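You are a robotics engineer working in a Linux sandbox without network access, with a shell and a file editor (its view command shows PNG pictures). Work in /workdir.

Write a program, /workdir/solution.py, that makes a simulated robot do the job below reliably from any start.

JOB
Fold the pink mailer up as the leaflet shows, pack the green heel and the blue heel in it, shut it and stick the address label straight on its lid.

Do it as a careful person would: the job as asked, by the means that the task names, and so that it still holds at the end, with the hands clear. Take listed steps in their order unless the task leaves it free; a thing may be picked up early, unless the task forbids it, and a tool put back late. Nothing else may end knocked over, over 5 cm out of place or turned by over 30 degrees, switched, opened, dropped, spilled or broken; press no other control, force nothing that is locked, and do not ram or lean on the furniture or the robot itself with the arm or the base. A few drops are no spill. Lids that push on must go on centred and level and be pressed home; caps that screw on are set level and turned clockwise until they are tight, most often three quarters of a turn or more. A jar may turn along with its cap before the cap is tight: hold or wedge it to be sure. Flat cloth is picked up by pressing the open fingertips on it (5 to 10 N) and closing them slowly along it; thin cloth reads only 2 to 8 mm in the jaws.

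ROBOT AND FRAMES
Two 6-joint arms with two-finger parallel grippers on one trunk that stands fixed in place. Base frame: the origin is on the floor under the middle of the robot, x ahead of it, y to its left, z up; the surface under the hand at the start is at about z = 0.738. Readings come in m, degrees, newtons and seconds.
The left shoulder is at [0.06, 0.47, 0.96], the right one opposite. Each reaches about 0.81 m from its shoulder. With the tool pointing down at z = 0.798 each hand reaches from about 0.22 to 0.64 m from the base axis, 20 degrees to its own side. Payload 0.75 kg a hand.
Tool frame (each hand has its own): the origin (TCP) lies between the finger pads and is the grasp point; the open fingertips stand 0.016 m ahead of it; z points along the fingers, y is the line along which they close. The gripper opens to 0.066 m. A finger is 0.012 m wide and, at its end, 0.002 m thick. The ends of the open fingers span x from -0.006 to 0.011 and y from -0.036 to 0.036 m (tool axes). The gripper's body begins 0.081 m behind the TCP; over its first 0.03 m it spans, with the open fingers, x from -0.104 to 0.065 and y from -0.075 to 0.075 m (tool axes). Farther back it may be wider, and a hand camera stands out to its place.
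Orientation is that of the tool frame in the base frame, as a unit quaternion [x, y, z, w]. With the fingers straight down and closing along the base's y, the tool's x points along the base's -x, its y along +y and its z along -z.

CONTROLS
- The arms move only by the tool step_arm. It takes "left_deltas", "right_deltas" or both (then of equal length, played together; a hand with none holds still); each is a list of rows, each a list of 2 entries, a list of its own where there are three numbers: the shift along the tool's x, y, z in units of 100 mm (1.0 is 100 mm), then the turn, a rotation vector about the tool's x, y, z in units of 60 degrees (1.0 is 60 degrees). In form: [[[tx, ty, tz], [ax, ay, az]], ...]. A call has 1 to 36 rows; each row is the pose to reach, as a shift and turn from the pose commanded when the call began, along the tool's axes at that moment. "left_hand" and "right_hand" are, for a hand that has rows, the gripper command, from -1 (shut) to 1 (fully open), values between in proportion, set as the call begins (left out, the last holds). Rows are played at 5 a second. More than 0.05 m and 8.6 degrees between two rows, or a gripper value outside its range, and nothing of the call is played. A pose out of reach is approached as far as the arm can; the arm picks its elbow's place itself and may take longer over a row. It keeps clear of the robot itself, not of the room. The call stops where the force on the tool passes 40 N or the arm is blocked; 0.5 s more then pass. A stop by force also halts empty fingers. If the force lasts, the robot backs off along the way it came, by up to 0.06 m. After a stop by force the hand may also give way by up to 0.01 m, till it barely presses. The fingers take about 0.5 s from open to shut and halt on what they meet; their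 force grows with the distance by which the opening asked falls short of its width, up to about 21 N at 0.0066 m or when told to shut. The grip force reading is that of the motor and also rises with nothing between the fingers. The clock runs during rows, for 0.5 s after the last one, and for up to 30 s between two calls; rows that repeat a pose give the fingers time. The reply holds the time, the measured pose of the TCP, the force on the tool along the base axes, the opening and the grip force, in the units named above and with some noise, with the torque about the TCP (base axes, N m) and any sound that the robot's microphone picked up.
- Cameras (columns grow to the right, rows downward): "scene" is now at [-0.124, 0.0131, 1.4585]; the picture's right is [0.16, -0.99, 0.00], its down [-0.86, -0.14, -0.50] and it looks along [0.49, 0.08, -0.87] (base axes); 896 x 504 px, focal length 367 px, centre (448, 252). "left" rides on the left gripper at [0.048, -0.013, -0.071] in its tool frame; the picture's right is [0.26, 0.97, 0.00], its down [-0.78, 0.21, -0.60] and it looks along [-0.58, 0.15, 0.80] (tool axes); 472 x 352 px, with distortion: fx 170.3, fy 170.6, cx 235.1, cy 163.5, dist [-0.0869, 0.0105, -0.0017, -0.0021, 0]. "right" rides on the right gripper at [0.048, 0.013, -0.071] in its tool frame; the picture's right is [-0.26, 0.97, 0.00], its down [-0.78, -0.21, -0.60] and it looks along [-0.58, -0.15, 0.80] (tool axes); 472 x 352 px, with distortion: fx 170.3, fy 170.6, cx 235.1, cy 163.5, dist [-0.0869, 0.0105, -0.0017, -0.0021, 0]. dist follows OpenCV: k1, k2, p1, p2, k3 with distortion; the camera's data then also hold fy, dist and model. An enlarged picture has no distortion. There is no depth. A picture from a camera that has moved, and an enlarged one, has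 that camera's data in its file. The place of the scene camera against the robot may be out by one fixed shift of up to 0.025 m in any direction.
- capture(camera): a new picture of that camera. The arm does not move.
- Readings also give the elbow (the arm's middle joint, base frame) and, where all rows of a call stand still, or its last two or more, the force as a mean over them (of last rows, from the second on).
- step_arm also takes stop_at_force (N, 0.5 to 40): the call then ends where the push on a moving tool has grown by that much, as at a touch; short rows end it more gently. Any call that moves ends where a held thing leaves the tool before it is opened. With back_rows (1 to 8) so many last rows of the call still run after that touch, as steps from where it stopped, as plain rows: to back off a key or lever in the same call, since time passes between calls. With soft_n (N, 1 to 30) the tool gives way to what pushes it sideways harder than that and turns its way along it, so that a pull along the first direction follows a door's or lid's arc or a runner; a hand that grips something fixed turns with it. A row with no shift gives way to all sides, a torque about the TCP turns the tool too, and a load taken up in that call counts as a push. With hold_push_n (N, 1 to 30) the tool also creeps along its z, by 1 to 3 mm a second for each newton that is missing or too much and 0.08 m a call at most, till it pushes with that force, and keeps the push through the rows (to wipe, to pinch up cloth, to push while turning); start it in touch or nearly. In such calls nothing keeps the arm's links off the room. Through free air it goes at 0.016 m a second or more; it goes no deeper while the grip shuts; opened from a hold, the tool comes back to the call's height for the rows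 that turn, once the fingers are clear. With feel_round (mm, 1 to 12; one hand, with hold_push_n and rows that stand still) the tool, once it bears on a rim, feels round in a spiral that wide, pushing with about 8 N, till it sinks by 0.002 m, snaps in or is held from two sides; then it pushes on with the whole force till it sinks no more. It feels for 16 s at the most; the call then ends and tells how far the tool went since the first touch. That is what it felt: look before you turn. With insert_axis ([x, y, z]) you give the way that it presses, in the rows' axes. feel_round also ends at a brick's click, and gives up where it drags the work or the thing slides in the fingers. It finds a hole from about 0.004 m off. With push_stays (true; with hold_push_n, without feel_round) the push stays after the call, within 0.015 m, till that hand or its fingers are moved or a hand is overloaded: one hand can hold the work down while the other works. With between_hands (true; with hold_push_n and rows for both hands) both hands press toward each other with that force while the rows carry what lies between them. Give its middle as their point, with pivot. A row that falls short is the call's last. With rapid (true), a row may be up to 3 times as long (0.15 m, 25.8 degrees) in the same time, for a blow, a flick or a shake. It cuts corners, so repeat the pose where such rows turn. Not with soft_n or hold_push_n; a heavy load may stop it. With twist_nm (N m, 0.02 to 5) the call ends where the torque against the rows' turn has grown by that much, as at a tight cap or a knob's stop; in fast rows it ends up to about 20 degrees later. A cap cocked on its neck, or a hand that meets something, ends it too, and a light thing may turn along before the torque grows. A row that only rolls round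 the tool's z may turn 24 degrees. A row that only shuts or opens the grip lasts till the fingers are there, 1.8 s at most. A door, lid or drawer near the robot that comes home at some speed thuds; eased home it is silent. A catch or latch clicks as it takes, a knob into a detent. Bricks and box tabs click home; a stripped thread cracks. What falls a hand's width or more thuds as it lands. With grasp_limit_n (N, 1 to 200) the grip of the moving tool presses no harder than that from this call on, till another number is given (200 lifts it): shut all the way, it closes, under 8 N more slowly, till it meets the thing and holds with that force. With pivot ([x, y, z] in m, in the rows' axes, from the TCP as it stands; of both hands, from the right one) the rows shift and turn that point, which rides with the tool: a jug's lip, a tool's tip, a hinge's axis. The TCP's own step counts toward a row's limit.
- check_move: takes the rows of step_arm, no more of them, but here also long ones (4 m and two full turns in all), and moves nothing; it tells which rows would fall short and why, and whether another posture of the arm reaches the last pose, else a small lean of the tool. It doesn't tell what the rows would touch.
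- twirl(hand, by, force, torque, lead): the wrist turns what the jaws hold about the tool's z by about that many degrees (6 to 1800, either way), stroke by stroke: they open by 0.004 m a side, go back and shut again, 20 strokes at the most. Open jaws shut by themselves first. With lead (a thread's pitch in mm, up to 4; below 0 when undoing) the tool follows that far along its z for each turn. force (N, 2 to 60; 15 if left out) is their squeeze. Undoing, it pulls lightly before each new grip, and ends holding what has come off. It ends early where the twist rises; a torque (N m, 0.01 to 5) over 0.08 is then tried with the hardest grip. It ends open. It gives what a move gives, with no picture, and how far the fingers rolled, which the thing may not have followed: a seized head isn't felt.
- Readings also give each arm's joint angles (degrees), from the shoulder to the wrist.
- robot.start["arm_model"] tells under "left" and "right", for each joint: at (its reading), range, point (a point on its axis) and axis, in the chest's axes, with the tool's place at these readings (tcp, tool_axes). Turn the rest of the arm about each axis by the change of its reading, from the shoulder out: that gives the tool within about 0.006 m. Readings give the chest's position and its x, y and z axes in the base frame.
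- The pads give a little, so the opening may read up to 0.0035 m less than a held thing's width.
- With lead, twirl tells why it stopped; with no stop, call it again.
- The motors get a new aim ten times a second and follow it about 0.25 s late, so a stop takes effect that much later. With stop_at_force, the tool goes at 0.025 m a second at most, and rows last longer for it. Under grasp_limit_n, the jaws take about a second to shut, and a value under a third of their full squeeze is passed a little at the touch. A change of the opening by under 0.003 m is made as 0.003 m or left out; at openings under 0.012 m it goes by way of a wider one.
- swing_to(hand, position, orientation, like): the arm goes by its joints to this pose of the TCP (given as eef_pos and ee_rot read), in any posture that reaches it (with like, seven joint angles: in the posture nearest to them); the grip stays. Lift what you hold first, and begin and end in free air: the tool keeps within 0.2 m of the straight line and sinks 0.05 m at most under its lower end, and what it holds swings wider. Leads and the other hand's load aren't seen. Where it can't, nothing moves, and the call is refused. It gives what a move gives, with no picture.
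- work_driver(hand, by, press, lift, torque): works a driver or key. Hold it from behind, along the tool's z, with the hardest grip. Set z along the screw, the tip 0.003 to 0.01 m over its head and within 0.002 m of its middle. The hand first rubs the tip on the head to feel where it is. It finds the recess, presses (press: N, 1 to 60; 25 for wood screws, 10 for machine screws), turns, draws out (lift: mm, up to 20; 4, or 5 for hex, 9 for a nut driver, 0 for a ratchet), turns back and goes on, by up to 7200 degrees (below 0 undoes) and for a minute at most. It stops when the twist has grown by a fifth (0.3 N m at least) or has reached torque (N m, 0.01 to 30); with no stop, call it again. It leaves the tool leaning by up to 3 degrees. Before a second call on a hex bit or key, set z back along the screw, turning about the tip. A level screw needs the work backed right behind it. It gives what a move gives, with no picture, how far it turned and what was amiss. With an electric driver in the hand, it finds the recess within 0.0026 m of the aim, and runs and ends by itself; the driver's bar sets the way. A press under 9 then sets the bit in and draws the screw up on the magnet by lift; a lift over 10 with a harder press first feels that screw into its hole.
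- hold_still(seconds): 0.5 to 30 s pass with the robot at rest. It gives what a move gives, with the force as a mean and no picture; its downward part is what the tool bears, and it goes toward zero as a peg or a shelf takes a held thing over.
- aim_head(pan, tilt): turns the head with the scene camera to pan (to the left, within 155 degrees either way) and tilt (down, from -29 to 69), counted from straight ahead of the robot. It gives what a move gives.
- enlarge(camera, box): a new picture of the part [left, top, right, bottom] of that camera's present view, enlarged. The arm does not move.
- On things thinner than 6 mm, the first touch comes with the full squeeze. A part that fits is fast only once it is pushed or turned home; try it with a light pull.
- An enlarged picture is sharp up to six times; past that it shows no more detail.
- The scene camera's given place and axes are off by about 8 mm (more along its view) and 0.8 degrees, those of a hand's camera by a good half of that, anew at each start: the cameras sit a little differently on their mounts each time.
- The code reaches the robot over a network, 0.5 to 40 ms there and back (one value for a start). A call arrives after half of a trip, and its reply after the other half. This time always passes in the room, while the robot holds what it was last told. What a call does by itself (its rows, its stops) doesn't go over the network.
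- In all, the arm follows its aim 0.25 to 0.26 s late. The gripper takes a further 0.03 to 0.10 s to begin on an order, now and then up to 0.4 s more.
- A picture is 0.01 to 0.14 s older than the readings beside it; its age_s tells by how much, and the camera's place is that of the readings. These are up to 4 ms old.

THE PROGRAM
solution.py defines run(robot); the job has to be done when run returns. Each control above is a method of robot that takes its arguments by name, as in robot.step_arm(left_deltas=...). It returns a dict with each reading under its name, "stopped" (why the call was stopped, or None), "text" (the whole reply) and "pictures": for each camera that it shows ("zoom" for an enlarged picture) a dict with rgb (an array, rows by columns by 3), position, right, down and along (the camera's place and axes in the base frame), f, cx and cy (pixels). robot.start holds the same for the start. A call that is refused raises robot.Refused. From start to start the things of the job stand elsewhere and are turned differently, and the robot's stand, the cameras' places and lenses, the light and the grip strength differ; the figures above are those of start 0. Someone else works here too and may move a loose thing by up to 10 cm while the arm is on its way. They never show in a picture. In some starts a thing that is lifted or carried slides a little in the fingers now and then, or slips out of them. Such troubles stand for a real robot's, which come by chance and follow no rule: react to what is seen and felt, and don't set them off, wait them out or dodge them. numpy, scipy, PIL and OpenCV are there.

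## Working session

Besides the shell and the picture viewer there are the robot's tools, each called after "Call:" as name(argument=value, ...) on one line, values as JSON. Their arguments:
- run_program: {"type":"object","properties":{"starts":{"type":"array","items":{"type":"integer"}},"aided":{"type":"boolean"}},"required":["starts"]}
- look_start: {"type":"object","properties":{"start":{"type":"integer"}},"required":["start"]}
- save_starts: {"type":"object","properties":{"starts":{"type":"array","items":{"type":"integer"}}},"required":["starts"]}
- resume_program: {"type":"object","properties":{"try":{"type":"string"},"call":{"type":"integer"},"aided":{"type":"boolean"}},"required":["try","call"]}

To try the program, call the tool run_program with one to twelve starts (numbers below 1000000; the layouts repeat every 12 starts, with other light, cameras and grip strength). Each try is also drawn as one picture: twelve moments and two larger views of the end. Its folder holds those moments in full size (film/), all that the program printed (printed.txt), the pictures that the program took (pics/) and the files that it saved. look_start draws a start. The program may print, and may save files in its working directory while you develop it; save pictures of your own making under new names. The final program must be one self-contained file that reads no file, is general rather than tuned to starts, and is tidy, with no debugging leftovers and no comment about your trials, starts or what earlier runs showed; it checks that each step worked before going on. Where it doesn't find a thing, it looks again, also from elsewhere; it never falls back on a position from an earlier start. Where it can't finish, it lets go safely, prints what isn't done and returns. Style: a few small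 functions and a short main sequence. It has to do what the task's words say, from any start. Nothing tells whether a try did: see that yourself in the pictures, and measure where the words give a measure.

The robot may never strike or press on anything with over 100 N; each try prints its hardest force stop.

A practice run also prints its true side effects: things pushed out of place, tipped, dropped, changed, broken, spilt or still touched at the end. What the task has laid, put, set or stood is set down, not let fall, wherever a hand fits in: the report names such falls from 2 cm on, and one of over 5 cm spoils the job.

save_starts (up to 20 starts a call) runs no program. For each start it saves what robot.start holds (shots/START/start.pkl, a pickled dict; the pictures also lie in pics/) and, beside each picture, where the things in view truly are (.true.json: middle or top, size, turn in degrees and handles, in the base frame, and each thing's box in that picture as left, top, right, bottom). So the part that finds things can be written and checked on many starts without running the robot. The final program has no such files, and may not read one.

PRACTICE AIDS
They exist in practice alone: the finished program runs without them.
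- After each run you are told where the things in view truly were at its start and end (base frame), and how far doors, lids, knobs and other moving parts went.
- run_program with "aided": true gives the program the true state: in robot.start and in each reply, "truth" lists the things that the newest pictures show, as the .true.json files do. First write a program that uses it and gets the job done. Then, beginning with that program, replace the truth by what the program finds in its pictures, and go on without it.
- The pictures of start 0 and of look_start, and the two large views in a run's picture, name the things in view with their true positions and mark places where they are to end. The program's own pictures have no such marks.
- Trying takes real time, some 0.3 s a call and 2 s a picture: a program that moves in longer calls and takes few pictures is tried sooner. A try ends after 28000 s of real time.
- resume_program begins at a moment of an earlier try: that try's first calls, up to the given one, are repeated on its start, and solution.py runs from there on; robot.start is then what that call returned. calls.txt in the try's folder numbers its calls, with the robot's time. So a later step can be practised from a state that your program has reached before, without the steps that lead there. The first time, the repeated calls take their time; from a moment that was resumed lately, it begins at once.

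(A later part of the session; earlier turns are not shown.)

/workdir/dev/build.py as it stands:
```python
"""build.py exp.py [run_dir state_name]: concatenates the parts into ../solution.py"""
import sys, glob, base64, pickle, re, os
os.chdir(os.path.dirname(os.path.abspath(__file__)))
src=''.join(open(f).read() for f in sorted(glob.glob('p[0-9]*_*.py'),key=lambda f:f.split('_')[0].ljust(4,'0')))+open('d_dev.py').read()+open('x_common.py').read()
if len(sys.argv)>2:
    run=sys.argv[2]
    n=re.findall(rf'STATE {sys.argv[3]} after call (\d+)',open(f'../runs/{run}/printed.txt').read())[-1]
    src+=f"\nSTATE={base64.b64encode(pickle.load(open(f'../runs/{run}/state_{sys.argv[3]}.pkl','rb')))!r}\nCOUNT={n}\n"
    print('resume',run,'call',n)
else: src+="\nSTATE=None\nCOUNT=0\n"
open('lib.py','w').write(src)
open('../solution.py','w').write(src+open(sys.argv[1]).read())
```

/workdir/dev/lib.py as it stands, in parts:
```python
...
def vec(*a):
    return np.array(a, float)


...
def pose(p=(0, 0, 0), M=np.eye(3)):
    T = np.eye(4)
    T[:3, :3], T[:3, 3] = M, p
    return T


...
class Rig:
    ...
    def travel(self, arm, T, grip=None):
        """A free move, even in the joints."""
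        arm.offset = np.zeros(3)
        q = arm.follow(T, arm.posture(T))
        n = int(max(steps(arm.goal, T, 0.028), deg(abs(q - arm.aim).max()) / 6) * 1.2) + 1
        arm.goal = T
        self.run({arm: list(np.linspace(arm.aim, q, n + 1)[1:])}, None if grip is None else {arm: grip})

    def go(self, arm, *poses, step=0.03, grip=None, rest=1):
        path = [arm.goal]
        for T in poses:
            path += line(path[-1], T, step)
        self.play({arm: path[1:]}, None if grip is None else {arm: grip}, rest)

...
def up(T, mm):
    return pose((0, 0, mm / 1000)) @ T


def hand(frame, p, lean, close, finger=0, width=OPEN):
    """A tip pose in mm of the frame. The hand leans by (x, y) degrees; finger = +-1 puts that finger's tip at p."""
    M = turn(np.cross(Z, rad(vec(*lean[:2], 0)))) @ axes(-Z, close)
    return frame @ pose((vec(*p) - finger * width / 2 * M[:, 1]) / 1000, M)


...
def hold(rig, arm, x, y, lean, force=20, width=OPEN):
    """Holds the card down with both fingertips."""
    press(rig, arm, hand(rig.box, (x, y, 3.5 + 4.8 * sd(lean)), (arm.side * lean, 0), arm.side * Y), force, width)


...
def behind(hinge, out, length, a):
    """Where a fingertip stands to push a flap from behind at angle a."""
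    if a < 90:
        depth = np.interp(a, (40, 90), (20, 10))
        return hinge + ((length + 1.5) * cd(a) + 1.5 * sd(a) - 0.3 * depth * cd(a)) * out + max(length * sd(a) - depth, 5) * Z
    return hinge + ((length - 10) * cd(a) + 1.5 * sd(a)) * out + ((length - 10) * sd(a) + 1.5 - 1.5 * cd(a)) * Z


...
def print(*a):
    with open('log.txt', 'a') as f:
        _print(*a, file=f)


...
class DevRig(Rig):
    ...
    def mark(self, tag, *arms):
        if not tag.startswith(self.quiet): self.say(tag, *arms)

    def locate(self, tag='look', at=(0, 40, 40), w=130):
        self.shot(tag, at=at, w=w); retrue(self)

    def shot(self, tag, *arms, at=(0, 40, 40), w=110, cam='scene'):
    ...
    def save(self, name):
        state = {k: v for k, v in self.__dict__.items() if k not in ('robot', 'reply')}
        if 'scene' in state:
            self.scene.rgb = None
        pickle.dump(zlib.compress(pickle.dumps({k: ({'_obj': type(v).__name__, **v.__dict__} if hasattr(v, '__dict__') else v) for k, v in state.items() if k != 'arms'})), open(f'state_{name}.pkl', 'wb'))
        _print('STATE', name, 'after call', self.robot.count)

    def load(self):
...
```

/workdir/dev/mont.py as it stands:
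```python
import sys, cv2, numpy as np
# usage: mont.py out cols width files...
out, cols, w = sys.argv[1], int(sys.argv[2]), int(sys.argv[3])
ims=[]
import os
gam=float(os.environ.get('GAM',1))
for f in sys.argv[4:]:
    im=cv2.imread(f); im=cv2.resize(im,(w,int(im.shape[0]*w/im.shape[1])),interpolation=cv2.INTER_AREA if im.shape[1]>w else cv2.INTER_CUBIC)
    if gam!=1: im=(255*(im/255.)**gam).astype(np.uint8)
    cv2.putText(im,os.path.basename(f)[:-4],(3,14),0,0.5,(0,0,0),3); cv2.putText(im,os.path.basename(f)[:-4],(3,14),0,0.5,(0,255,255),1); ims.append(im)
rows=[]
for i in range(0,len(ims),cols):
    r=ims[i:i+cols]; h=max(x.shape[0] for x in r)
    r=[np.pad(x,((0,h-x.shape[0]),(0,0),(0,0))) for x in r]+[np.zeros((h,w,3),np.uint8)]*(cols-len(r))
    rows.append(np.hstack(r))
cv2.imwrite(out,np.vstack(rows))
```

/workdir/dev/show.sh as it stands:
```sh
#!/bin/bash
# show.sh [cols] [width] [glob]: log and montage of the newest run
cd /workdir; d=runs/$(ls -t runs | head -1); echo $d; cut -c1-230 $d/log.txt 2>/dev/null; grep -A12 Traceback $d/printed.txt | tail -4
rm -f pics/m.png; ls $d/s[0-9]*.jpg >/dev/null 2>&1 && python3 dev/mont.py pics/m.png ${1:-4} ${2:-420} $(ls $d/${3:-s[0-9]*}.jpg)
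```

```bash
cd /workdir/dev && cat p3_see.py clash.py t1.py dry.py e1.py; cat ../runs/034_start3/log.txt | cut -c1-230
```

```text
# ---------------------------------------------------------------- pictures

class View:
    """An undistorted picture with its camera's pose."""

    def __init__(self, picture):
        self.rgb = np.asarray(picture['rgb'], np.float32)
        self.f, self.centre = picture['f'], vec(picture['cx'], picture['cy'])
        U, _, V = np.linalg.svd(np.column_stack([picture['right'], picture['down'], picture['along']]))
        self.camera = pose(picture['position'], U @ V)

    def pixels(self, points):
        """Where points given in the camera's frame fall."""
        return points[..., :2] / np.maximum(points[..., 2:], 1e-3) * self.f + self.centre


HALF_OUTLINE = [
    [(13, -114), (85, -114), (85, -112.5), (109, -110.5), (134, -96.3), (134, -60.5), (130, -56.7)],
    [(132, -55.3), (149.2, -55.3), (149.2, -51.5), (214, -48), (214, -39)], [(214, -18), (214, 18)],
    [(214, 39), (214, 48), (149.2, 51.5), (149.2, 55.3), (132, 55.3)],
    [(130, 56.7), (134, 60.5), (134, 96.3), (109, 110.5), (85, 112.5)],
    [(87, 119), (95, 123), (105, 131), (115, 142.5), (128.3, 162), (128.3, 194.5), (77, 213), (77, 220), (72.2, 220),
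     (72.2, 252), (70.5, 260.4), (65.8, 267.6), (58.6, 272.3), (50.2, 274), (0, 274)],
    [(79.3, 17), (79.3, 39), (83.7, 39), (83.7, 17)], [(79.3, -39), (79.3, -17), (83.7, -17), (83.7, -39)]]


def outline():
    """Points along the flat blank's cut edges, and their outward normals."""
    points, normals = [], []
    for chain in HALF_OUTLINE:
        for a, b in zip(np.array(chain), np.array(chain[1:])):
            n, t = int(norm(b - a) / 3), unit(b - a)
            for k in range(n if n > 1 else 0):
                x, y = a + (b - a) * (k + 0.5) / n
                points += [(x, y, 3), (-x, y, 3)]
                normals += [(t[1], -t[0], 0), (-t[1], -t[0], 0)]
    return np.array(points) / 1000, np.array(normals)


def fit_flat(view, T, reaches=(40, 25, 14, 8, 5, 3, 3)):
    """Refines the flat blank's pose T in the camera's frame; also gives the share of edge points that fit."""
    P, N = outline()
    smooth = cv2.GaussianBlur(view.rgb, (0, 0), 1.5)
    light = cv2.GaussianBlur(view.rgb @ np.float32([0.4, 0, 0.6]), (0, 0), 1)
    pink = np.float32((smooth @ vec(1, -2, 1) / (smooth.sum(2) + 30) > 0.05) & (smooth[..., 2] > 90))
    dark = np.float32(smooth.max(2) < 45)
    for reach in reaches:
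        C = apply(T, P)
        u = view.pixels(C)
        t = view.pixels(apply(T, P + 1e-4 * np.cross([0, 0, 1], N))) - u
        n = t[:, ::-1] * (1, -1) / (norm(t, axis=1, keepdims=True) + 1e-12)
        n *= np.sign((n * (view.pixels(apply(T, P + 1e-4 * N)) - u)).sum(1))[:, None]
        s = np.arange(-reach - 4, reach + 4.01, 0.5)
        S = u[:, None] + s[None, :, None] * n[:, None]
        v, pk, dk = (map_coordinates(im, [S[..., 1], S[..., 0]], order=1, mode='nearest') for im in (light, pink, dark))
        G = (v[:, 7:-9] - v[:, 9:-7]) * (pk[:, :-16] > 0.5) * (dk[:, 16:] < 0.5)
        k = np.clip((G * (1 - 0.5 * abs(s[8:-8]) / reach)).argmax(1), 1, G.shape[1] - 2)
        a, b, c = (G[np.arange(len(k)), k + j] for j in (-1, 0, 1))
        found = u + n * (s[8:-8][k] + 0.5 * np.clip(0.5 * (a - c) / np.minimum(a - 2 * b + c, -1e-6), -1, 1))[:, None]
        ok = (C[:, 2] > 0.03) & (u > 5).all(1) & (u < vec(*light.shape[::-1]) - 5).all(1) & (b > 6)
        if ok.sum() < 60:
            return T, 0

        def off(x):
            return ((view.pixels(apply(T @ small(x), P[ok])) - found[ok]) * n[ok]).sum(1)
        fit = least_squares(off, np.zeros(6), loss='cauchy', f_scale=max(0.5, reach / 5), x_scale=[1e-3] * 3 + [1e-2] * 3)
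        T = T @ small(fit.x)
    good = (abs(off(np.zeros(6))) < 1).sum()
    return T, good / max(ok.sum(), 200)


def flat_pose(x, y, yaw, z):
    return pose((x, y, z), rz(yaw))


ERROR_SPREAD = np.r_[rad([0.5, 0.5, 0.6, 2, 1.2, 2.5]), [0.005] * 3, rad([0.3] * 3), [0.005] * 3, rad([0.5] * 3)]


def calibrate(rig, sights, box):
    """Fits both arms' errors and the blank's place to sights: (arm, joints, camera mount, blank in camera)."""
    def unpack(x):
        return {arm: x[4 + 18 * i:22 + 18 * i] * ERROR_SPREAD for i, arm in enumerate(rig.arms)}

    def off(x):
        errors, B, out = unpack(x), flat_pose(*x[:4]), [x[4:] * 0.4]
        for arm, q, mount, seen in sights:
            E = inv(arm.tool(q, errors[arm]) @ small(errors[arm][12:]) @ mount) @ B @ inv(seen)
            out += [E[:3, 3] * 1000, rotvec(E[:3, :3]) * 250]
        return np.concatenate(out)
    start = np.r_[box[:2, 3], np.arctan2(box[1, 0], box[0, 0]), box[2, 3], np.zeros(36)]
    fit = least_squares(off, start, loss='soft_l1', x_scale=np.r_[[0.005] * 4, np.ones(36)])
    for arm, error in unpack(fit.x).items():
        arm.error = error
    return flat_pose(*fit.x[:4]), np.std(fit.fun[36:])
"""Offline clearance of the gripper from the mailer's panels (mm)."""
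from lib import *
from builtins import print
def boxpts(lo,hi,s=5):
    return np.stack(np.meshgrid(*[np.linspace(a,b,int((b-a)/s)+2) for a,b in zip(lo,hi)]),-1).reshape(-1,3)
def gripper(side,w):
    parts={}
    for f in (1,-1):
        P=[]
        for d in np.r_[0:62:2.,65:98:4]:
            h=4.8+min(d,60)*.364; a=w/2+d*.087; b=w/2+2+min(d,60)*.445
            P.append(boxpts((-h,a,-d),(h,b,-d),3))
        parts[f'f{f:+d}']=np.vstack(P)*(1,f,1)
    r=boxpts((-27,-75,-125),(20,75,-97)); r[:,0]=-3.5+(r[:,0]+3.5)*np.interp(abs(r[:,1]),(30,75),(1.15,.65))
    parts['rail']=r; parts['body']=boxpts((-34,-30,-230),(27,30,-125),8)
    parts['cam']=boxpts((39,side*14.5-11,-106),(62,side*14.5+11,-83))
    parts['block']=np.vstack([boxpts((-108,-22,-140),(-62,22,-105)),boxpts((-62,-10,-150),(-30,10,-125))])
    return parts
def gaps(T,side,w,angles,below=6):
    """T: tip pose in the mailer's frame (m)."""
    out=[]; places=folded(angles)
    for pn,P in gripper(side,w).items():
        P=P@T[:3,:3].T+T[:3,3]*1000
        if P[:,2].min()<below+3: out.append(f'{pn}/floor {P[:,2].min()-3:.0f}')
        for name,(_,_,_,C) in PANELS.items():
            if apply(places[name],C)[:,2].max()<2: continue
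            Q=apply(inv(places[name]),P); C=cv2.convexHull(C[:,:2].astype(np.float32))[:,0].astype(float)
            E=np.roll(C,-1,0)-C; N=E[:,::-1]*(1,-1)/norm(E,axis=1,keepdims=True); N*=np.sign(((C-C.mean(0))*N).sum(1))[:,None]
            inpl=((Q[:,None,:2]-C)*N).sum(2).max(1); d=np.hypot(np.maximum(inpl,0),np.maximum(abs(Q[:,2]-1.5)-1.5,0)); k=d.argmin(); g=d[k]
            h=Q[inpl<0,2]-1.5
            if g<2.5 and len(h) and h.max()>-1.5 and h.min()<1.5:
                g=-min(h.max()+1.5,1.5-h.min(),-inpl[abs(Q[:,2]-1.5)<4].min())
                k=np.flatnonzero(inpl<0)[h.argmax() if h.max()<-h.min() else h.argmin()]
            if g<below: out.append(f"{pn}/{name[0].replace(' ','')}{'l r'[name[1]+1].strip()} {g:.0f}@z{P[k,2]:.0f}")
    return '; '.join(out)
from clash import *
for wall in (1,-1):
  for e in (-8,0,25,45,60,90,120,150,170):
    ang={('back',0):90,('tuck',0):36,('front',0):20 if wall>0 else 90,('back ear',1):max(e,0) if wall>0 else 90,('front ear',1):0 if wall>0 else max(e,0)}
    print(wall,e,gaps(ear_pose(np.eye(4),1,wall,e),1,40,ang))
"""Runs solution.py on a kinematic stand-in, to catch reach and coding errors."""
import sys, os, pickle, numpy as np, importlib.util
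os.makedirs('/tmp/dry',exist_ok=True); os.chdir('/tmp/dry'); os.system('rm -f /tmp/dry/*')
spec=importlib.util.spec_from_file_location('sol','/workdir/solution.py'); S=importlib.util.module_from_spec(spec); sys.modules['sol']=S; spec.loader.exec_module(S)
class Fake:
    Refused=ValueError
    start=pickle.load(open('/workdir/shots/3/start.pkl','rb'))
    rows=0
    def attach(self,rig): self.rig=rig
    def reply(self):
        r={'stopped':None,'text':''}
        for a in self.rig.arms:
            T=S.fk(a.side,a.aim); n=a.name
            r.update({n+'_eef_pos':T[:3,3],n+'_ee_rot':S.Rotation.from_matrix(T[:3,:3]).as_quat(),n+'_joint angles':np.insert(S.deg(a.aim),2,0),n+'_width':a.width,n+'_ft_force':[0,0,0],n+'_mean force':[0,0,0],n+'_grip_force':0})
        return r
    def step_arm(self,**k):
        for a in self.rig.arms:
            if a.name+'_hand' in k: a.width=max((k[a.name+'_hand']+1)*.033,.002)
        self.rows+=3+max(len(v) for n,v in k.items() if 'deltas' in n); return self.reply()
    def __getattr__(self,k): return lambda **kw: self.reply()
    def enlarge(self,**k): return {'pictures':{'zoom':self.start['pictures']['scene']},'text':''}
f=Fake(); S.run(f); print('dry ok, s',f.rows/5); os.system("grep -h 'CLASH\\|^#' log.txt 2>/dev/null | head -%s"%(sys.argv[1] if len(sys.argv)>1 else 20))

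def home(arm):
    return pose((0.30, -0.40 * arm.side, 1.0), axes(vec(0, 0, -1), vec(0, 1, 0)))


def run(robot):
    rig = DevRig(Counted(robot))
    rng = np.random.default_rng(1)
    box = true_box(robot.start)
    for arm in rig.arms:
        rig.swing(arm, arm.joints(home(arm), arm.q))
    rig.robot.aim_head(pan=3, tilt=55)
    rig.scene = View(rig.robot.capture(camera='scene')['pictures']['scene'])
    sights = []
    for arm in rig.arms:
        n = 0
        while n < 9:
            tilt, az = rad(rng.uniform(0, 55)), rng.uniform(-np.pi, np.pi)
            z = vec(np.sin(tilt) * np.cos(az), np.sin(tilt) * np.sin(az), -np.cos(tilt))
            M = axes(z, vec(0, 1, 0)) @ rz(rng.uniform(-2.5, 2.5))
            p = apply(box, vec(0, .05, 0)) + vec(*rng.uniform(-.06, .06, 2), 0) - M @ vec(-.3, 0, .95) * rng.uniform(.11, .2)
            T = pose(p, M)
            if p[2] < 0.84 or not .27 < p[0] < .46 or not .27 < (p - .13 * z)[0] < .5: continue
            if any(slack(q := arm.joints(P)) < 6 or q[4] < .3 or abs(q[3]) > 1.6 for P in line(arm.tip(arm.aim), T)): continue
            rig.go(arm, T, rest=2); n += 1
            v = rig.picture(arm.name)
            mount = inv(fk(arm.side, arm.q)) @ v.camera
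            seen, share = fit_flat(v, inv(v.camera) @ box)
            if share > .8: sights.append((arm, arm.q, mount, seen))
            print(arm.name, round(share, 2), rig.miss(arm) * 1000, deg(arm.q - arm.aim).round(2).tolist(), arm.way, weight(arm.side, arm.q))
        rig.go(arm, home(arm))
    t = time.time()
    rig.box, rms = calibrate(rig, sights, box)
    print(time.time() - t, rms, (rig.box - box)[:3, 3] * 1000)
    for arm in rig.arms: print(deg(arm.error[:6]), arm.error[6:9] * 1000, arm.error[12:15] * 1000)
    rig.save('cal')
    pickle.dump(rig.log, open('log.pkl', 'wb'))
top | l (50,-76,152) m(0,-1,1) F(-1,-3,6) w2.5 g32.5 | B131 L8 T-32 rfe2 rbe-2 ro2 | off -0.5 -2.0 0.5 t2
look | B60 L4 T33 rfe2 rbe-1 ro2 rt1 | off -0.5 -2.0 0.5 t2
look | B56 L3 T34 rfe2 rbe-1 ro2 rt1 | off -2.1 -6.2 0.1 t2
look | B57 L3 T37 rfe2 rbe-1 ro3 rt1 | off -2.9 -14.8 0.1 t3
look | B57 L3 T36 rfe2 rbe-1 ro2 rt1 | off -0.1 1.1 -0.2 t2
carry10,62 | l (51,97,206) m(1,0,-4) F(7,7,1) w1.8 g32.4 | F5 B66 L3 T27 rfe2 rbe-1 ro2 rt1 | off 0.2 -0.4 -0.2 t5
carry20,62 | l (50,61,228) m(0,0,-7) F(8,6,-1) w1.8 g31.8 | F14 B68 L3 T22 rfe2 rbe-2 ro2 rt1 | off 0.5 -1.6 -0.3 t14
carry35,62 | l (50,3,252) m(0,1,-6) F(7,5,-2) w1.8 g32.2 | F29 B68 L2 T12 rfe2 rbe-2 ro2 rt1 | off 0.5 -6.9 -0.2 t29
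carry52,62 | l (48,-70,263) m(-2,1,-4) F(6,3,0) w1.8 g32.0 | F47 B67 L1 T3 rfe2 rbe-1 ro2 rt1 | off 0.6 -17.9 -1.0 t48
tip | l (48,-70,263) m(-2,1,-4) F(6,3,0) w1.8 g32.0 | F47 B67 L1 T3 rfe2 rbe-1 ro2 rt1 | off 0.6 -17.9 -1.0 t48
look | F17 B61 L1 T6 rfe1 rbe-1 ro1 rt1 | off 1.9 9.0 -0.6
look | F17 B61 L1 T6 rfe1 rbe-1 | off 0.2 0.0 -0.0
flat | l (1,-36,26) m(1,10,14) F(-8,1,24) w0.0 g24.9 | B143 L56 T-19 rfe1 rbe-12 | off -0.0 -0.0 -0.0
look | F10 B79 L28 rfe1 rbe-1 | off 0.0 0.0 -0.0
ear35 | l (-129,22,14) m(-1,2,0) F(1,7,-4) w40.3 g0.5 | lbe37 rfe1 rbe-1 | off 0.0 -0.2 -0.0
ear95 | l (-108,9,20) m(-13,9,2) F(-17,4,4) w39.8 g0.1 | lbe69 lo-13 lt6 li4 lw6 rfe2 rbe-1 ro3 | off 0.3 0.6 -0.4 t3
ear140 | l (-70,10,19) m(-2,0,-2) F(-6,-3,2) w39.8 g0.0 | B74 lbe124 lo-3 lt1 li1 lw103 rbe-1 ro1 | off 1.5 3.1 -0.8 t1
ear175 | l (-55,30,20) m(1,-3,-1) F(-5,-4,3) w39.8 g0.0 | B57 lbe148 lo-3 lt1 lw104 rfe1 rbe-1 ro1 | off 1.7 3.0 -0.6 t1
look | lbe76 lo-3 lt1 li1 lw58 rfe1 rbe-1 ro1 | off 1.9 3.0 -0.9 t1
```

```bash
cd /workdir && dev/show.sh 4 420 > /dev/null; ls runs/034_start3; ls start0/pics pics
```

```text
calls.txt
film
film.png
log.pkl
log.txt
pics
printed.txt
s01_top.jpg
s02_look.jpg
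s03_look.jpg
s04_look.jpg
s05_look.jpg
s06_tip.jpg
s07_look.jpg
s08_look.jpg
s09_look.jpg
s10_look.jpg
solution.py
state_c.pkl
state_d.pkl
state_e.pkl
state_f.pkl
state_g.pkl
pics:
grid0.png
grid1.png
m.png

start0/pics:
000_left.json
000_left.png
000_right.json
000_right.png
000_scene.json
000_scene.png
```

View /workdir/start0/pics/000_scene.png

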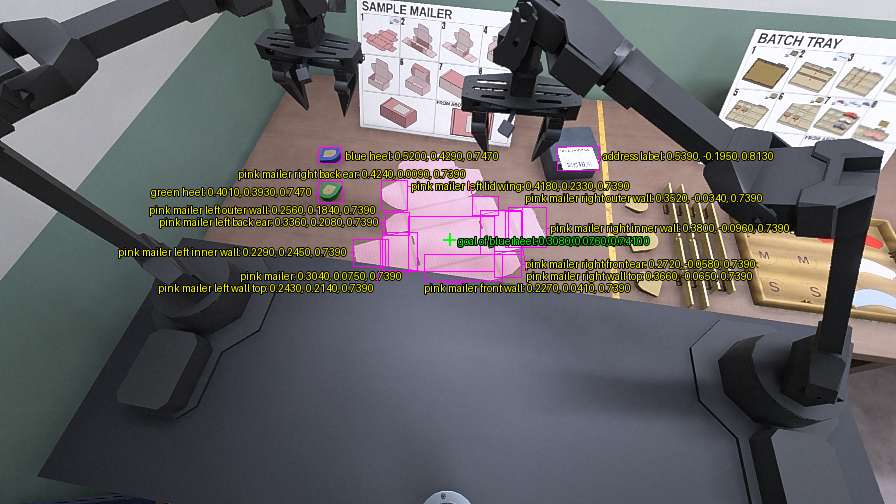

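View /workdir/pics/m.png

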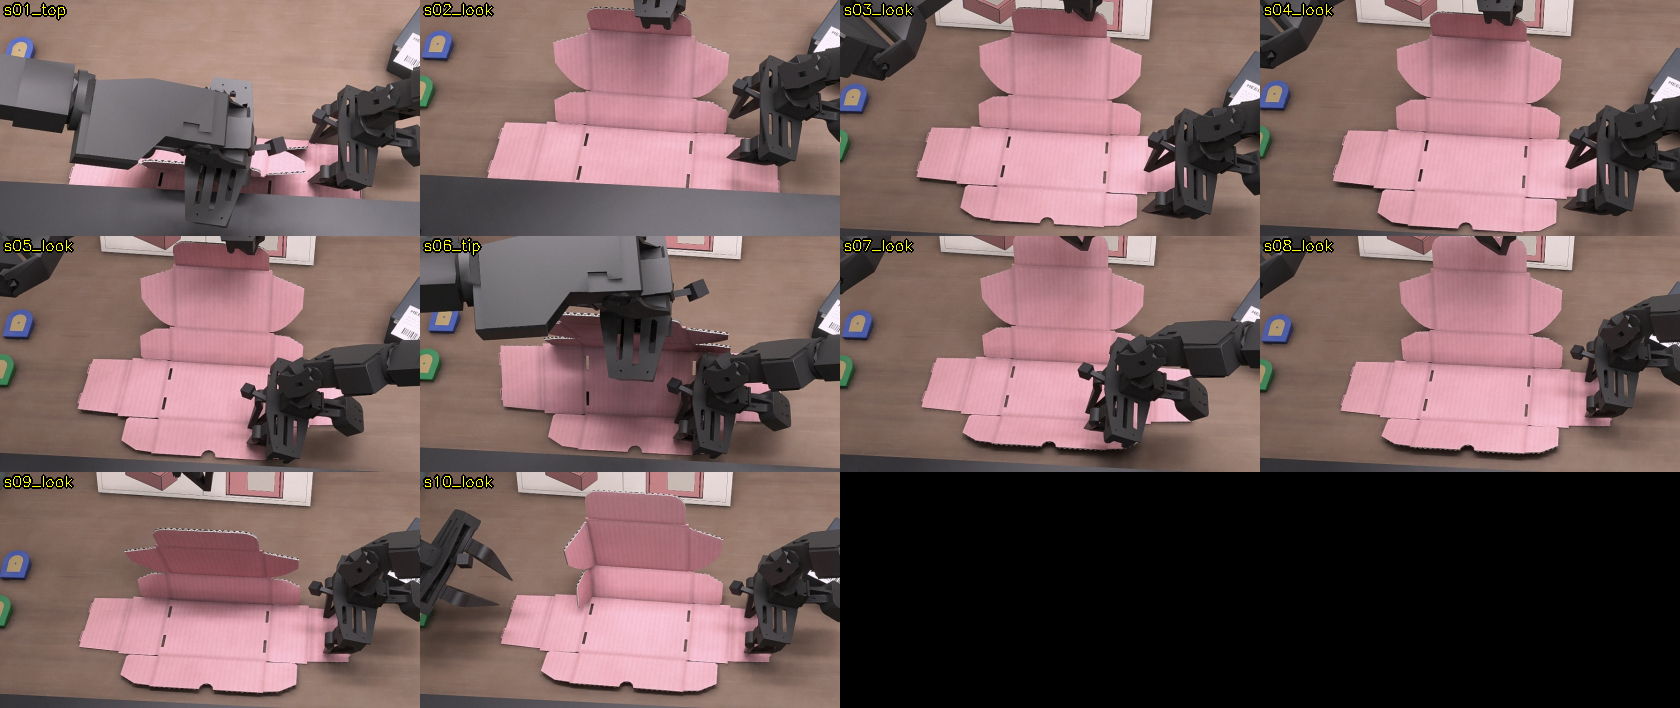

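View /workdir/runs/034_start3/film.png

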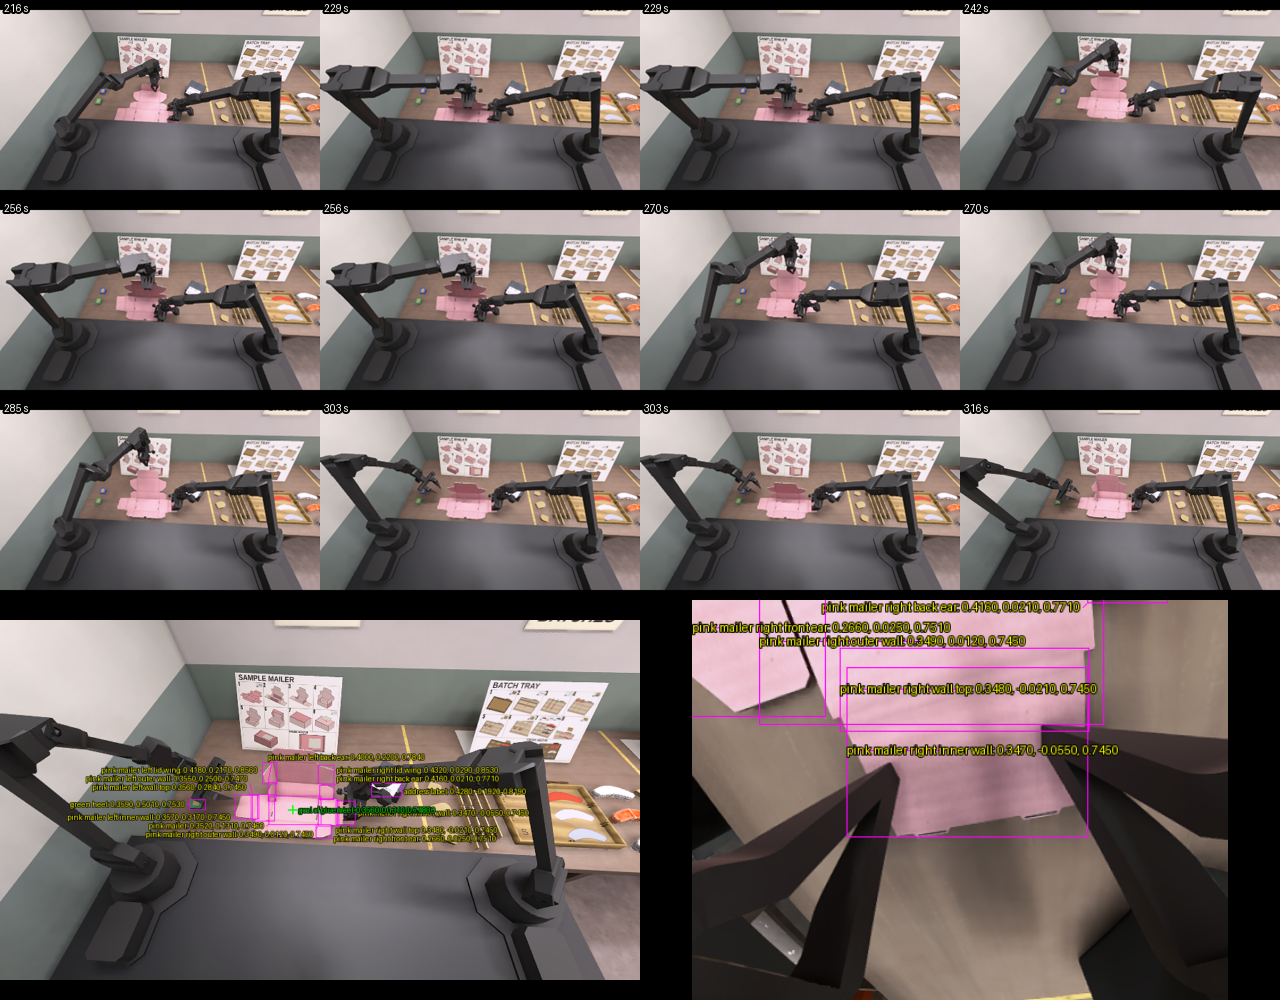

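```bash
cd /workdir/dev && python3 - <<'E'
import json,glob
f=glob.glob('../shots/3/pics/*scene*.true.json')[0]
d=json.load(open(f))
d=d if isinstance(d,list) else d.get('things',d)
for t in d:
    if any(k in t['name'] for k in ('back wall','right back ear','right inner','right wall top','right outer','label','tuck','lid')) or t['name']=='pink mailer': print({k:v for k,v in t.items() if k!='box'})
E
cat > e13.py <<'E'

@guarded
def run(rig, L, R):
    rig.quiet = ('leg', 'landed', 'carry')
    rig.go(R, pose((0, -.1, 0)) @ R.goal); hold(rig, R, 185, 0, 15, 18); rig.locate()
    arm, hinge = rig.left, vec(0, 54, 0)

    def at(a, r=None):
        r = r or np.interp(a, (95, 125), (166, 100))
        p = behind(hinge, Y, r, a) + np.interp(a, (90, 120), (6, 0)) * Y
        return hand(rig.box, p, (0, np.interp(a, (80, 110), (0, 20))), -Y)
    rig.travel(arm, up(at(52), 110), grip=0)
    for angles in ((52, 60, 70, 80), (90, 100), (110, 125)):
        rig.go(arm, *map(at, angles), step=0.015); rig.mark(f'a{angles[-1]}', L)
    for a in (130, 140, 150, 160, 170, 176):
        rig.go(arm, at(a, 60), step=0.008); rig.mark(f'a{a}', L)
        if a in (150, 176): rig.shot('r', cam='right'); rig.locate()
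    rig.go(arm, *[at(a, 60) for a in (165, 150, 130)], *map(at, range(125, 79, -10)), up(at(80), 70))
    rig.locate(); rig.save('f')
E
python3 build.py e13.py 034_start3 e && python3 dry.py
```

```text
{'name': 'pink mailer', 'centre': [0.337, 0.037, 0.745], 'size': [0.176, 0.108, 0.003], 'yaw': -104.0, 'tilt': 0, 'foot_top_z': [0.744, 0.747]}
{'name': 'address label', 'centre': [0.428, -0.192, 0.819], 'size': [0.085, 0.07, 0.0], 'yaw': -121.0, 'tilt': 0, 'foot_top_z': [0.819, 0.82]}
{'name': 'pink mailer right outer wall', 'centre': [0.308, -0.078, 0.745], 'moves': 'turns', 'axis': [-0.97, 0.25, 0.0], 'pivot': [0.316, -0.049, 0.745], 'now': -0.0, 'shut_open': [90.0, 0.0]}
{'name': 'pink mailer right back ear', 'centre': [0.391, -0.089, 0.745], 'handles': [[0.383, -0.105, 0.745]], 'moves': 'turns', 'axis': [-0.97, 0.25, 0.0], 'pivot': [0.399, -0.066, 0.745], 'now': 0.0, 'shut_open': [90.0, 0.0]}
{'name': 'pink mailer right wall top', 'centre': [0.3, -0.111, 0.745], 'moves': 'turns', 'axis': [-0.97, 0.25, 0.0], 'pivot': [0.301, -0.108, 0.745], 'now': 0.0, 'shut_open': [90.0, 0.0]}
{'name': 'pink mailer back wall', 'centre': [0.419, 0.016, 0.745], 'moves': 'turns', 'axis': [-0.25, -0.97, 0.0], 'pivot': [0.39, 0.024, 0.745], 'now': -0.0, 'shut_open': [90.0, 0.0]}
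{'name': 'pink mailer right inner wall', 'centre': [0.292, -0.143, 0.745], 'handles': [[0.286, -0.165, 0.745]], 'moves': 'turns', 'axis': [-0.97, 0.25, 0.0], 'pivot': [0.299, -0.114, 0.745], 'now': 0.0, 'shut_open': [90.0, 0.0]}
{'name': 'pink mailer right lid wing', 'centre': [0.476, -0.101, 0.745], 'handles': [[0.481, -0.124, 0.745]], 'moves': 'turns', 'axis': [-0.97, 0.25, 0.0], 'pivot': [0.479, -0.078, 0.745], 'now': 0.0, 'shut_open': [90.0, 0.0]}
{'name': 'pink mailer lid', 'centre': [0.5, -0.004, 0.745], 'moves': 'turns', 'axis': [-0.25, -0.97, 0.0], 'pivot': [0.449, 0.009, 0.745], 'now': -0.0, 'shut_open': [90.0, 0.0]}
{'name': 'label feeder', 'centre': [0.469, -0.217, 0.781], 'size': [0.12, 0.118, 0.075], 'yaw': -121.0, 'tilt': 0, 'foot_top_z': [0.744, 0.819]}
resume 034_start3 call 183
# no truth
# no truth
# no truth
# no truth
STATE f after call 208
dry ok, s 32.4
```

Call:
resume_program(try="034_start3", call=183, aided=true)

```text
start 3: the program ran to its end; ended at 304 s after 28 calls; force stops 0; side effects: sp box right inner is still touched; picture: runs/035_start3/film.png
truly, at the start (base frame, m): pink mailer middle [0.337, 0.037, 0.745], turned -104.0 degrees; green heel middle [0.36, 0.385, 0.753], turned -7.0 degrees; pink mailer inside top [0.341, 0.036, 0.747], turned -104.0 degrees; blue heel middle [0.531, 0.244, 0.753], turned 15.0 degrees; address label middle [0.428, -0.192, 0.819], turned -121.0 degrees; pink mailer right outer wall middle [0.308, -0.078, 0.745], turned to -0.0 degrees (shut 90.0, open 0.0); pink mailer right back ear middle [0.391, -0.089, 0.745], turned to 0.0 degrees (shut 90.0, open 0.0); pink mailer right wall top middle [0.3, -0.111, 0.745], turned to 0.0 degrees (shut 90.0, open 0.0);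 pink mailer back wall middle [0.419, 0.016, 0.745], turned to -0.0 degrees (shut 90.0, open 0.0); pink mailer right inner wall middle [0.292, -0.143, 0.745], turned to 0.0 degrees (shut 90.0, open 0.0); pink mailer right front ear middle [0.23, -0.048, 0.745], turned to -0.0 degrees (shut 90.0, open 0.0); pink mailer right lid wing middle [0.476, -0.101, 0.745], turned to 0.0 degrees (shut 90.0, open 0.0); pink mailer front wall middle [0.256, 0.058, 0.745], turned to 0.0 degrees (shut 90.0, open 0.0); pink mailer lid middle [0.5, -0.004, 0.745], turned to -0.0 degrees (shut 90.0, open 0.0); label feeder middle [0.469, -0.217, 0.781], turned -121.0 degrees; pink mailer left back ear middle [0.445, 0.122, 0.745], turned to 0.0 degrees (shut 90.0, open 0.0)
truly, at the end (base frame, m): pink mailer middle [0.348, 0.134, 0.745], turned -90.0 degrees; green heel middle [0.359, 0.501, 0.753], turned 0.0 degrees; pink mailer inside top [0.352, 0.134, 0.747], turned -90.0 degrees; blue heel middle [0.458, 0.501, 0.753], turned 1.0 degrees; address label middle [0.428, -0.192, 0.819], turned -121.0 degrees; pink mailer right inner wall middle [0.347, -0.052, 0.745], turned to 0.2 degrees (shut 90.0, open 0.0); pink mailer right wall top middle [0.348, -0.019, 0.745], turned to 0.0 degrees (shut 90.0, open 0.0); pink mailer tuck flap middle [0.413, 0.134, 0.937], turned to 18.6 degrees (shut 90.0, open 0.0); pink mailer right outer wall middle [0.348, 0.015, 0.745], turned to -0.3 degrees (shut 90.0, open 0.0); pink mailer right back ear middle [0.41, 0.026, 0.774], turned to -11.5 degrees (shut 90.0, open 0.0); pink mailer right front ear middle [0.266, 0.026, 0.755], turned to 1.3 degrees (shut 90.0, open 0.0); pink mailer lid middle [0.414, 0.134, 0.858], turned to 0.6 degrees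 (shut 90.0, open 0.0); pink mailer right lid wing middle [0.414, 0.035, 0.859], turned to 0.1 degrees (shut 90.0, open 0.0); pink mailer left lid wing middle [0.414, 0.233, 0.858], turned to 0.0 degrees (shut 90.0, open 0.0); pink mailer back wall middle [0.405, 0.134, 0.776], turned to 83.7 degrees (shut 90.0, open 0.0); label feeder middle [0.469, -0.217, 0.781], turned -121.0 degrees
truly, parts that move: pink mailer right outer wall turns from 90 (shut) to 0 (open) degrees: -0 at the start, -0.3 to 2.6 on the way, -0.3 at the end; pink mailer right back ear turns from 90 (shut) to 0 (open) degrees: 0 at the start, -29.3 to 1.4 on the way, -11.5 at the end; pink mailer right wall top turns from 90 (shut) to 0 (open) degrees: 0 at the start, -0.2 to 1.7 on the way, 0 at the end; pink mailer back wall turns from 90 (shut) to 0 (open) degrees: -0 at the start, -0 to 149.8 on the way, 83.7 at the end; pink mailer right inner wall turns from 90 (shut) to 0 (open) degrees: 0 at the start, 0 to 0.2 on the way, 0.2 at the end; pink mailer right front ear turns from 90 (shut) to 0 (open) degrees: -0 at the start, -0 to 2.4 on the way, 1.3 at the end; pink mailer right lid wing turns from 90 (shut) to 0 (open) degrees: 0 at the start, 0 to 0.1 on the way, 0.1 at the end; pink mailer front wall turns from 90 (shut) to 0 (open) degrees: 0 at the start, -0.1 to 47.4 on the way, 17 at the end
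STATE f after call 211
```

```bash
cd /workdir && dev/show.sh 3 520
```

```text
runs/035_start3
look | B61 L1 T6 rfe1 rbe-1 | off -0.6 -0.3 0.3
a80 | l (0,90,149) m(0,0,-2) F(6,8,0) w0.0 g25.2 | B82 L2 T22 rfe1 rbe-1 | off 0.0 0.0 0.0
a100 | l (0,34,145) m(0,0,0) F(1,2,3) w0.0 g25.0 | B98 L3 T19 rfe1 rbe-1 | off 0.0 0.0 0.0
a125 | l (1,5,77) m(1,1,0) F(1,2,4) w0.0 g24.8 | F17 B124 L3 T19 rfe1 rbe-1 | off 0.0 0.1 -0.0
a130 | l (0,26,43) m(0,3,2) F(-5,-5,4) w0.0 g25.0 | F17 B128 L1 rfe1 rbe-1 | off 0.0 0.1 -0.0
a140 | l (0,22,38) m(0,5,3) F(5,9,1) w0.0 g25.1 | F17 B136 L1 lbe-1 rfe1 rbe-1 | off 0.0 0.1 -0.0
a150 | l (0,18,35) m(0,7,7) F(2,9,12) w0.0 g25.0 | F17 B140 L1 lbe-6 rfe1 rbe-6 | off 0.0 0.1 -0.0
r | F17 B140 L1 lbe-6 rfe1 rbe-6 | off 0.0 0.1 -0.0
look | F17 B140 L1 lbe-6 rfe1 rbe-6 | off 0.0 0.1 -0.0
a160 | l (1,16,32) m(1,9,12) F(-1,5,17) w0.0 g24.8 | F17 B144 L1 lbe-14 rfe1 rbe-14 | off 0.0 -0.0 0.0
a170 | l (0,15,30) m(0,10,18) F(-5,3,27) w0.0 g25.1 | F17 B147 L1 lbe-22 rfe1 rbe-22 | off 0.2 0.1 -0.1
a176 | l (0,14,28) m(0,9,22) F(-7,2,31) w0.0 g25.2 | F17 B150 L1 lbe-29 rfe1 rbe-29 | off 0.2 0.1 -0.1
r | F17 B150 L1 lbe-29 rfe1 rbe-29 | off 0.2 0.1 -0.1
look | F17 B150 L1 lbe-29 rfe1 rbe-29 | off 0.2 0.1 -0.1
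look | B84 T19 rfe1 rbe-12 | off -0.2 -0.9 0.2
```

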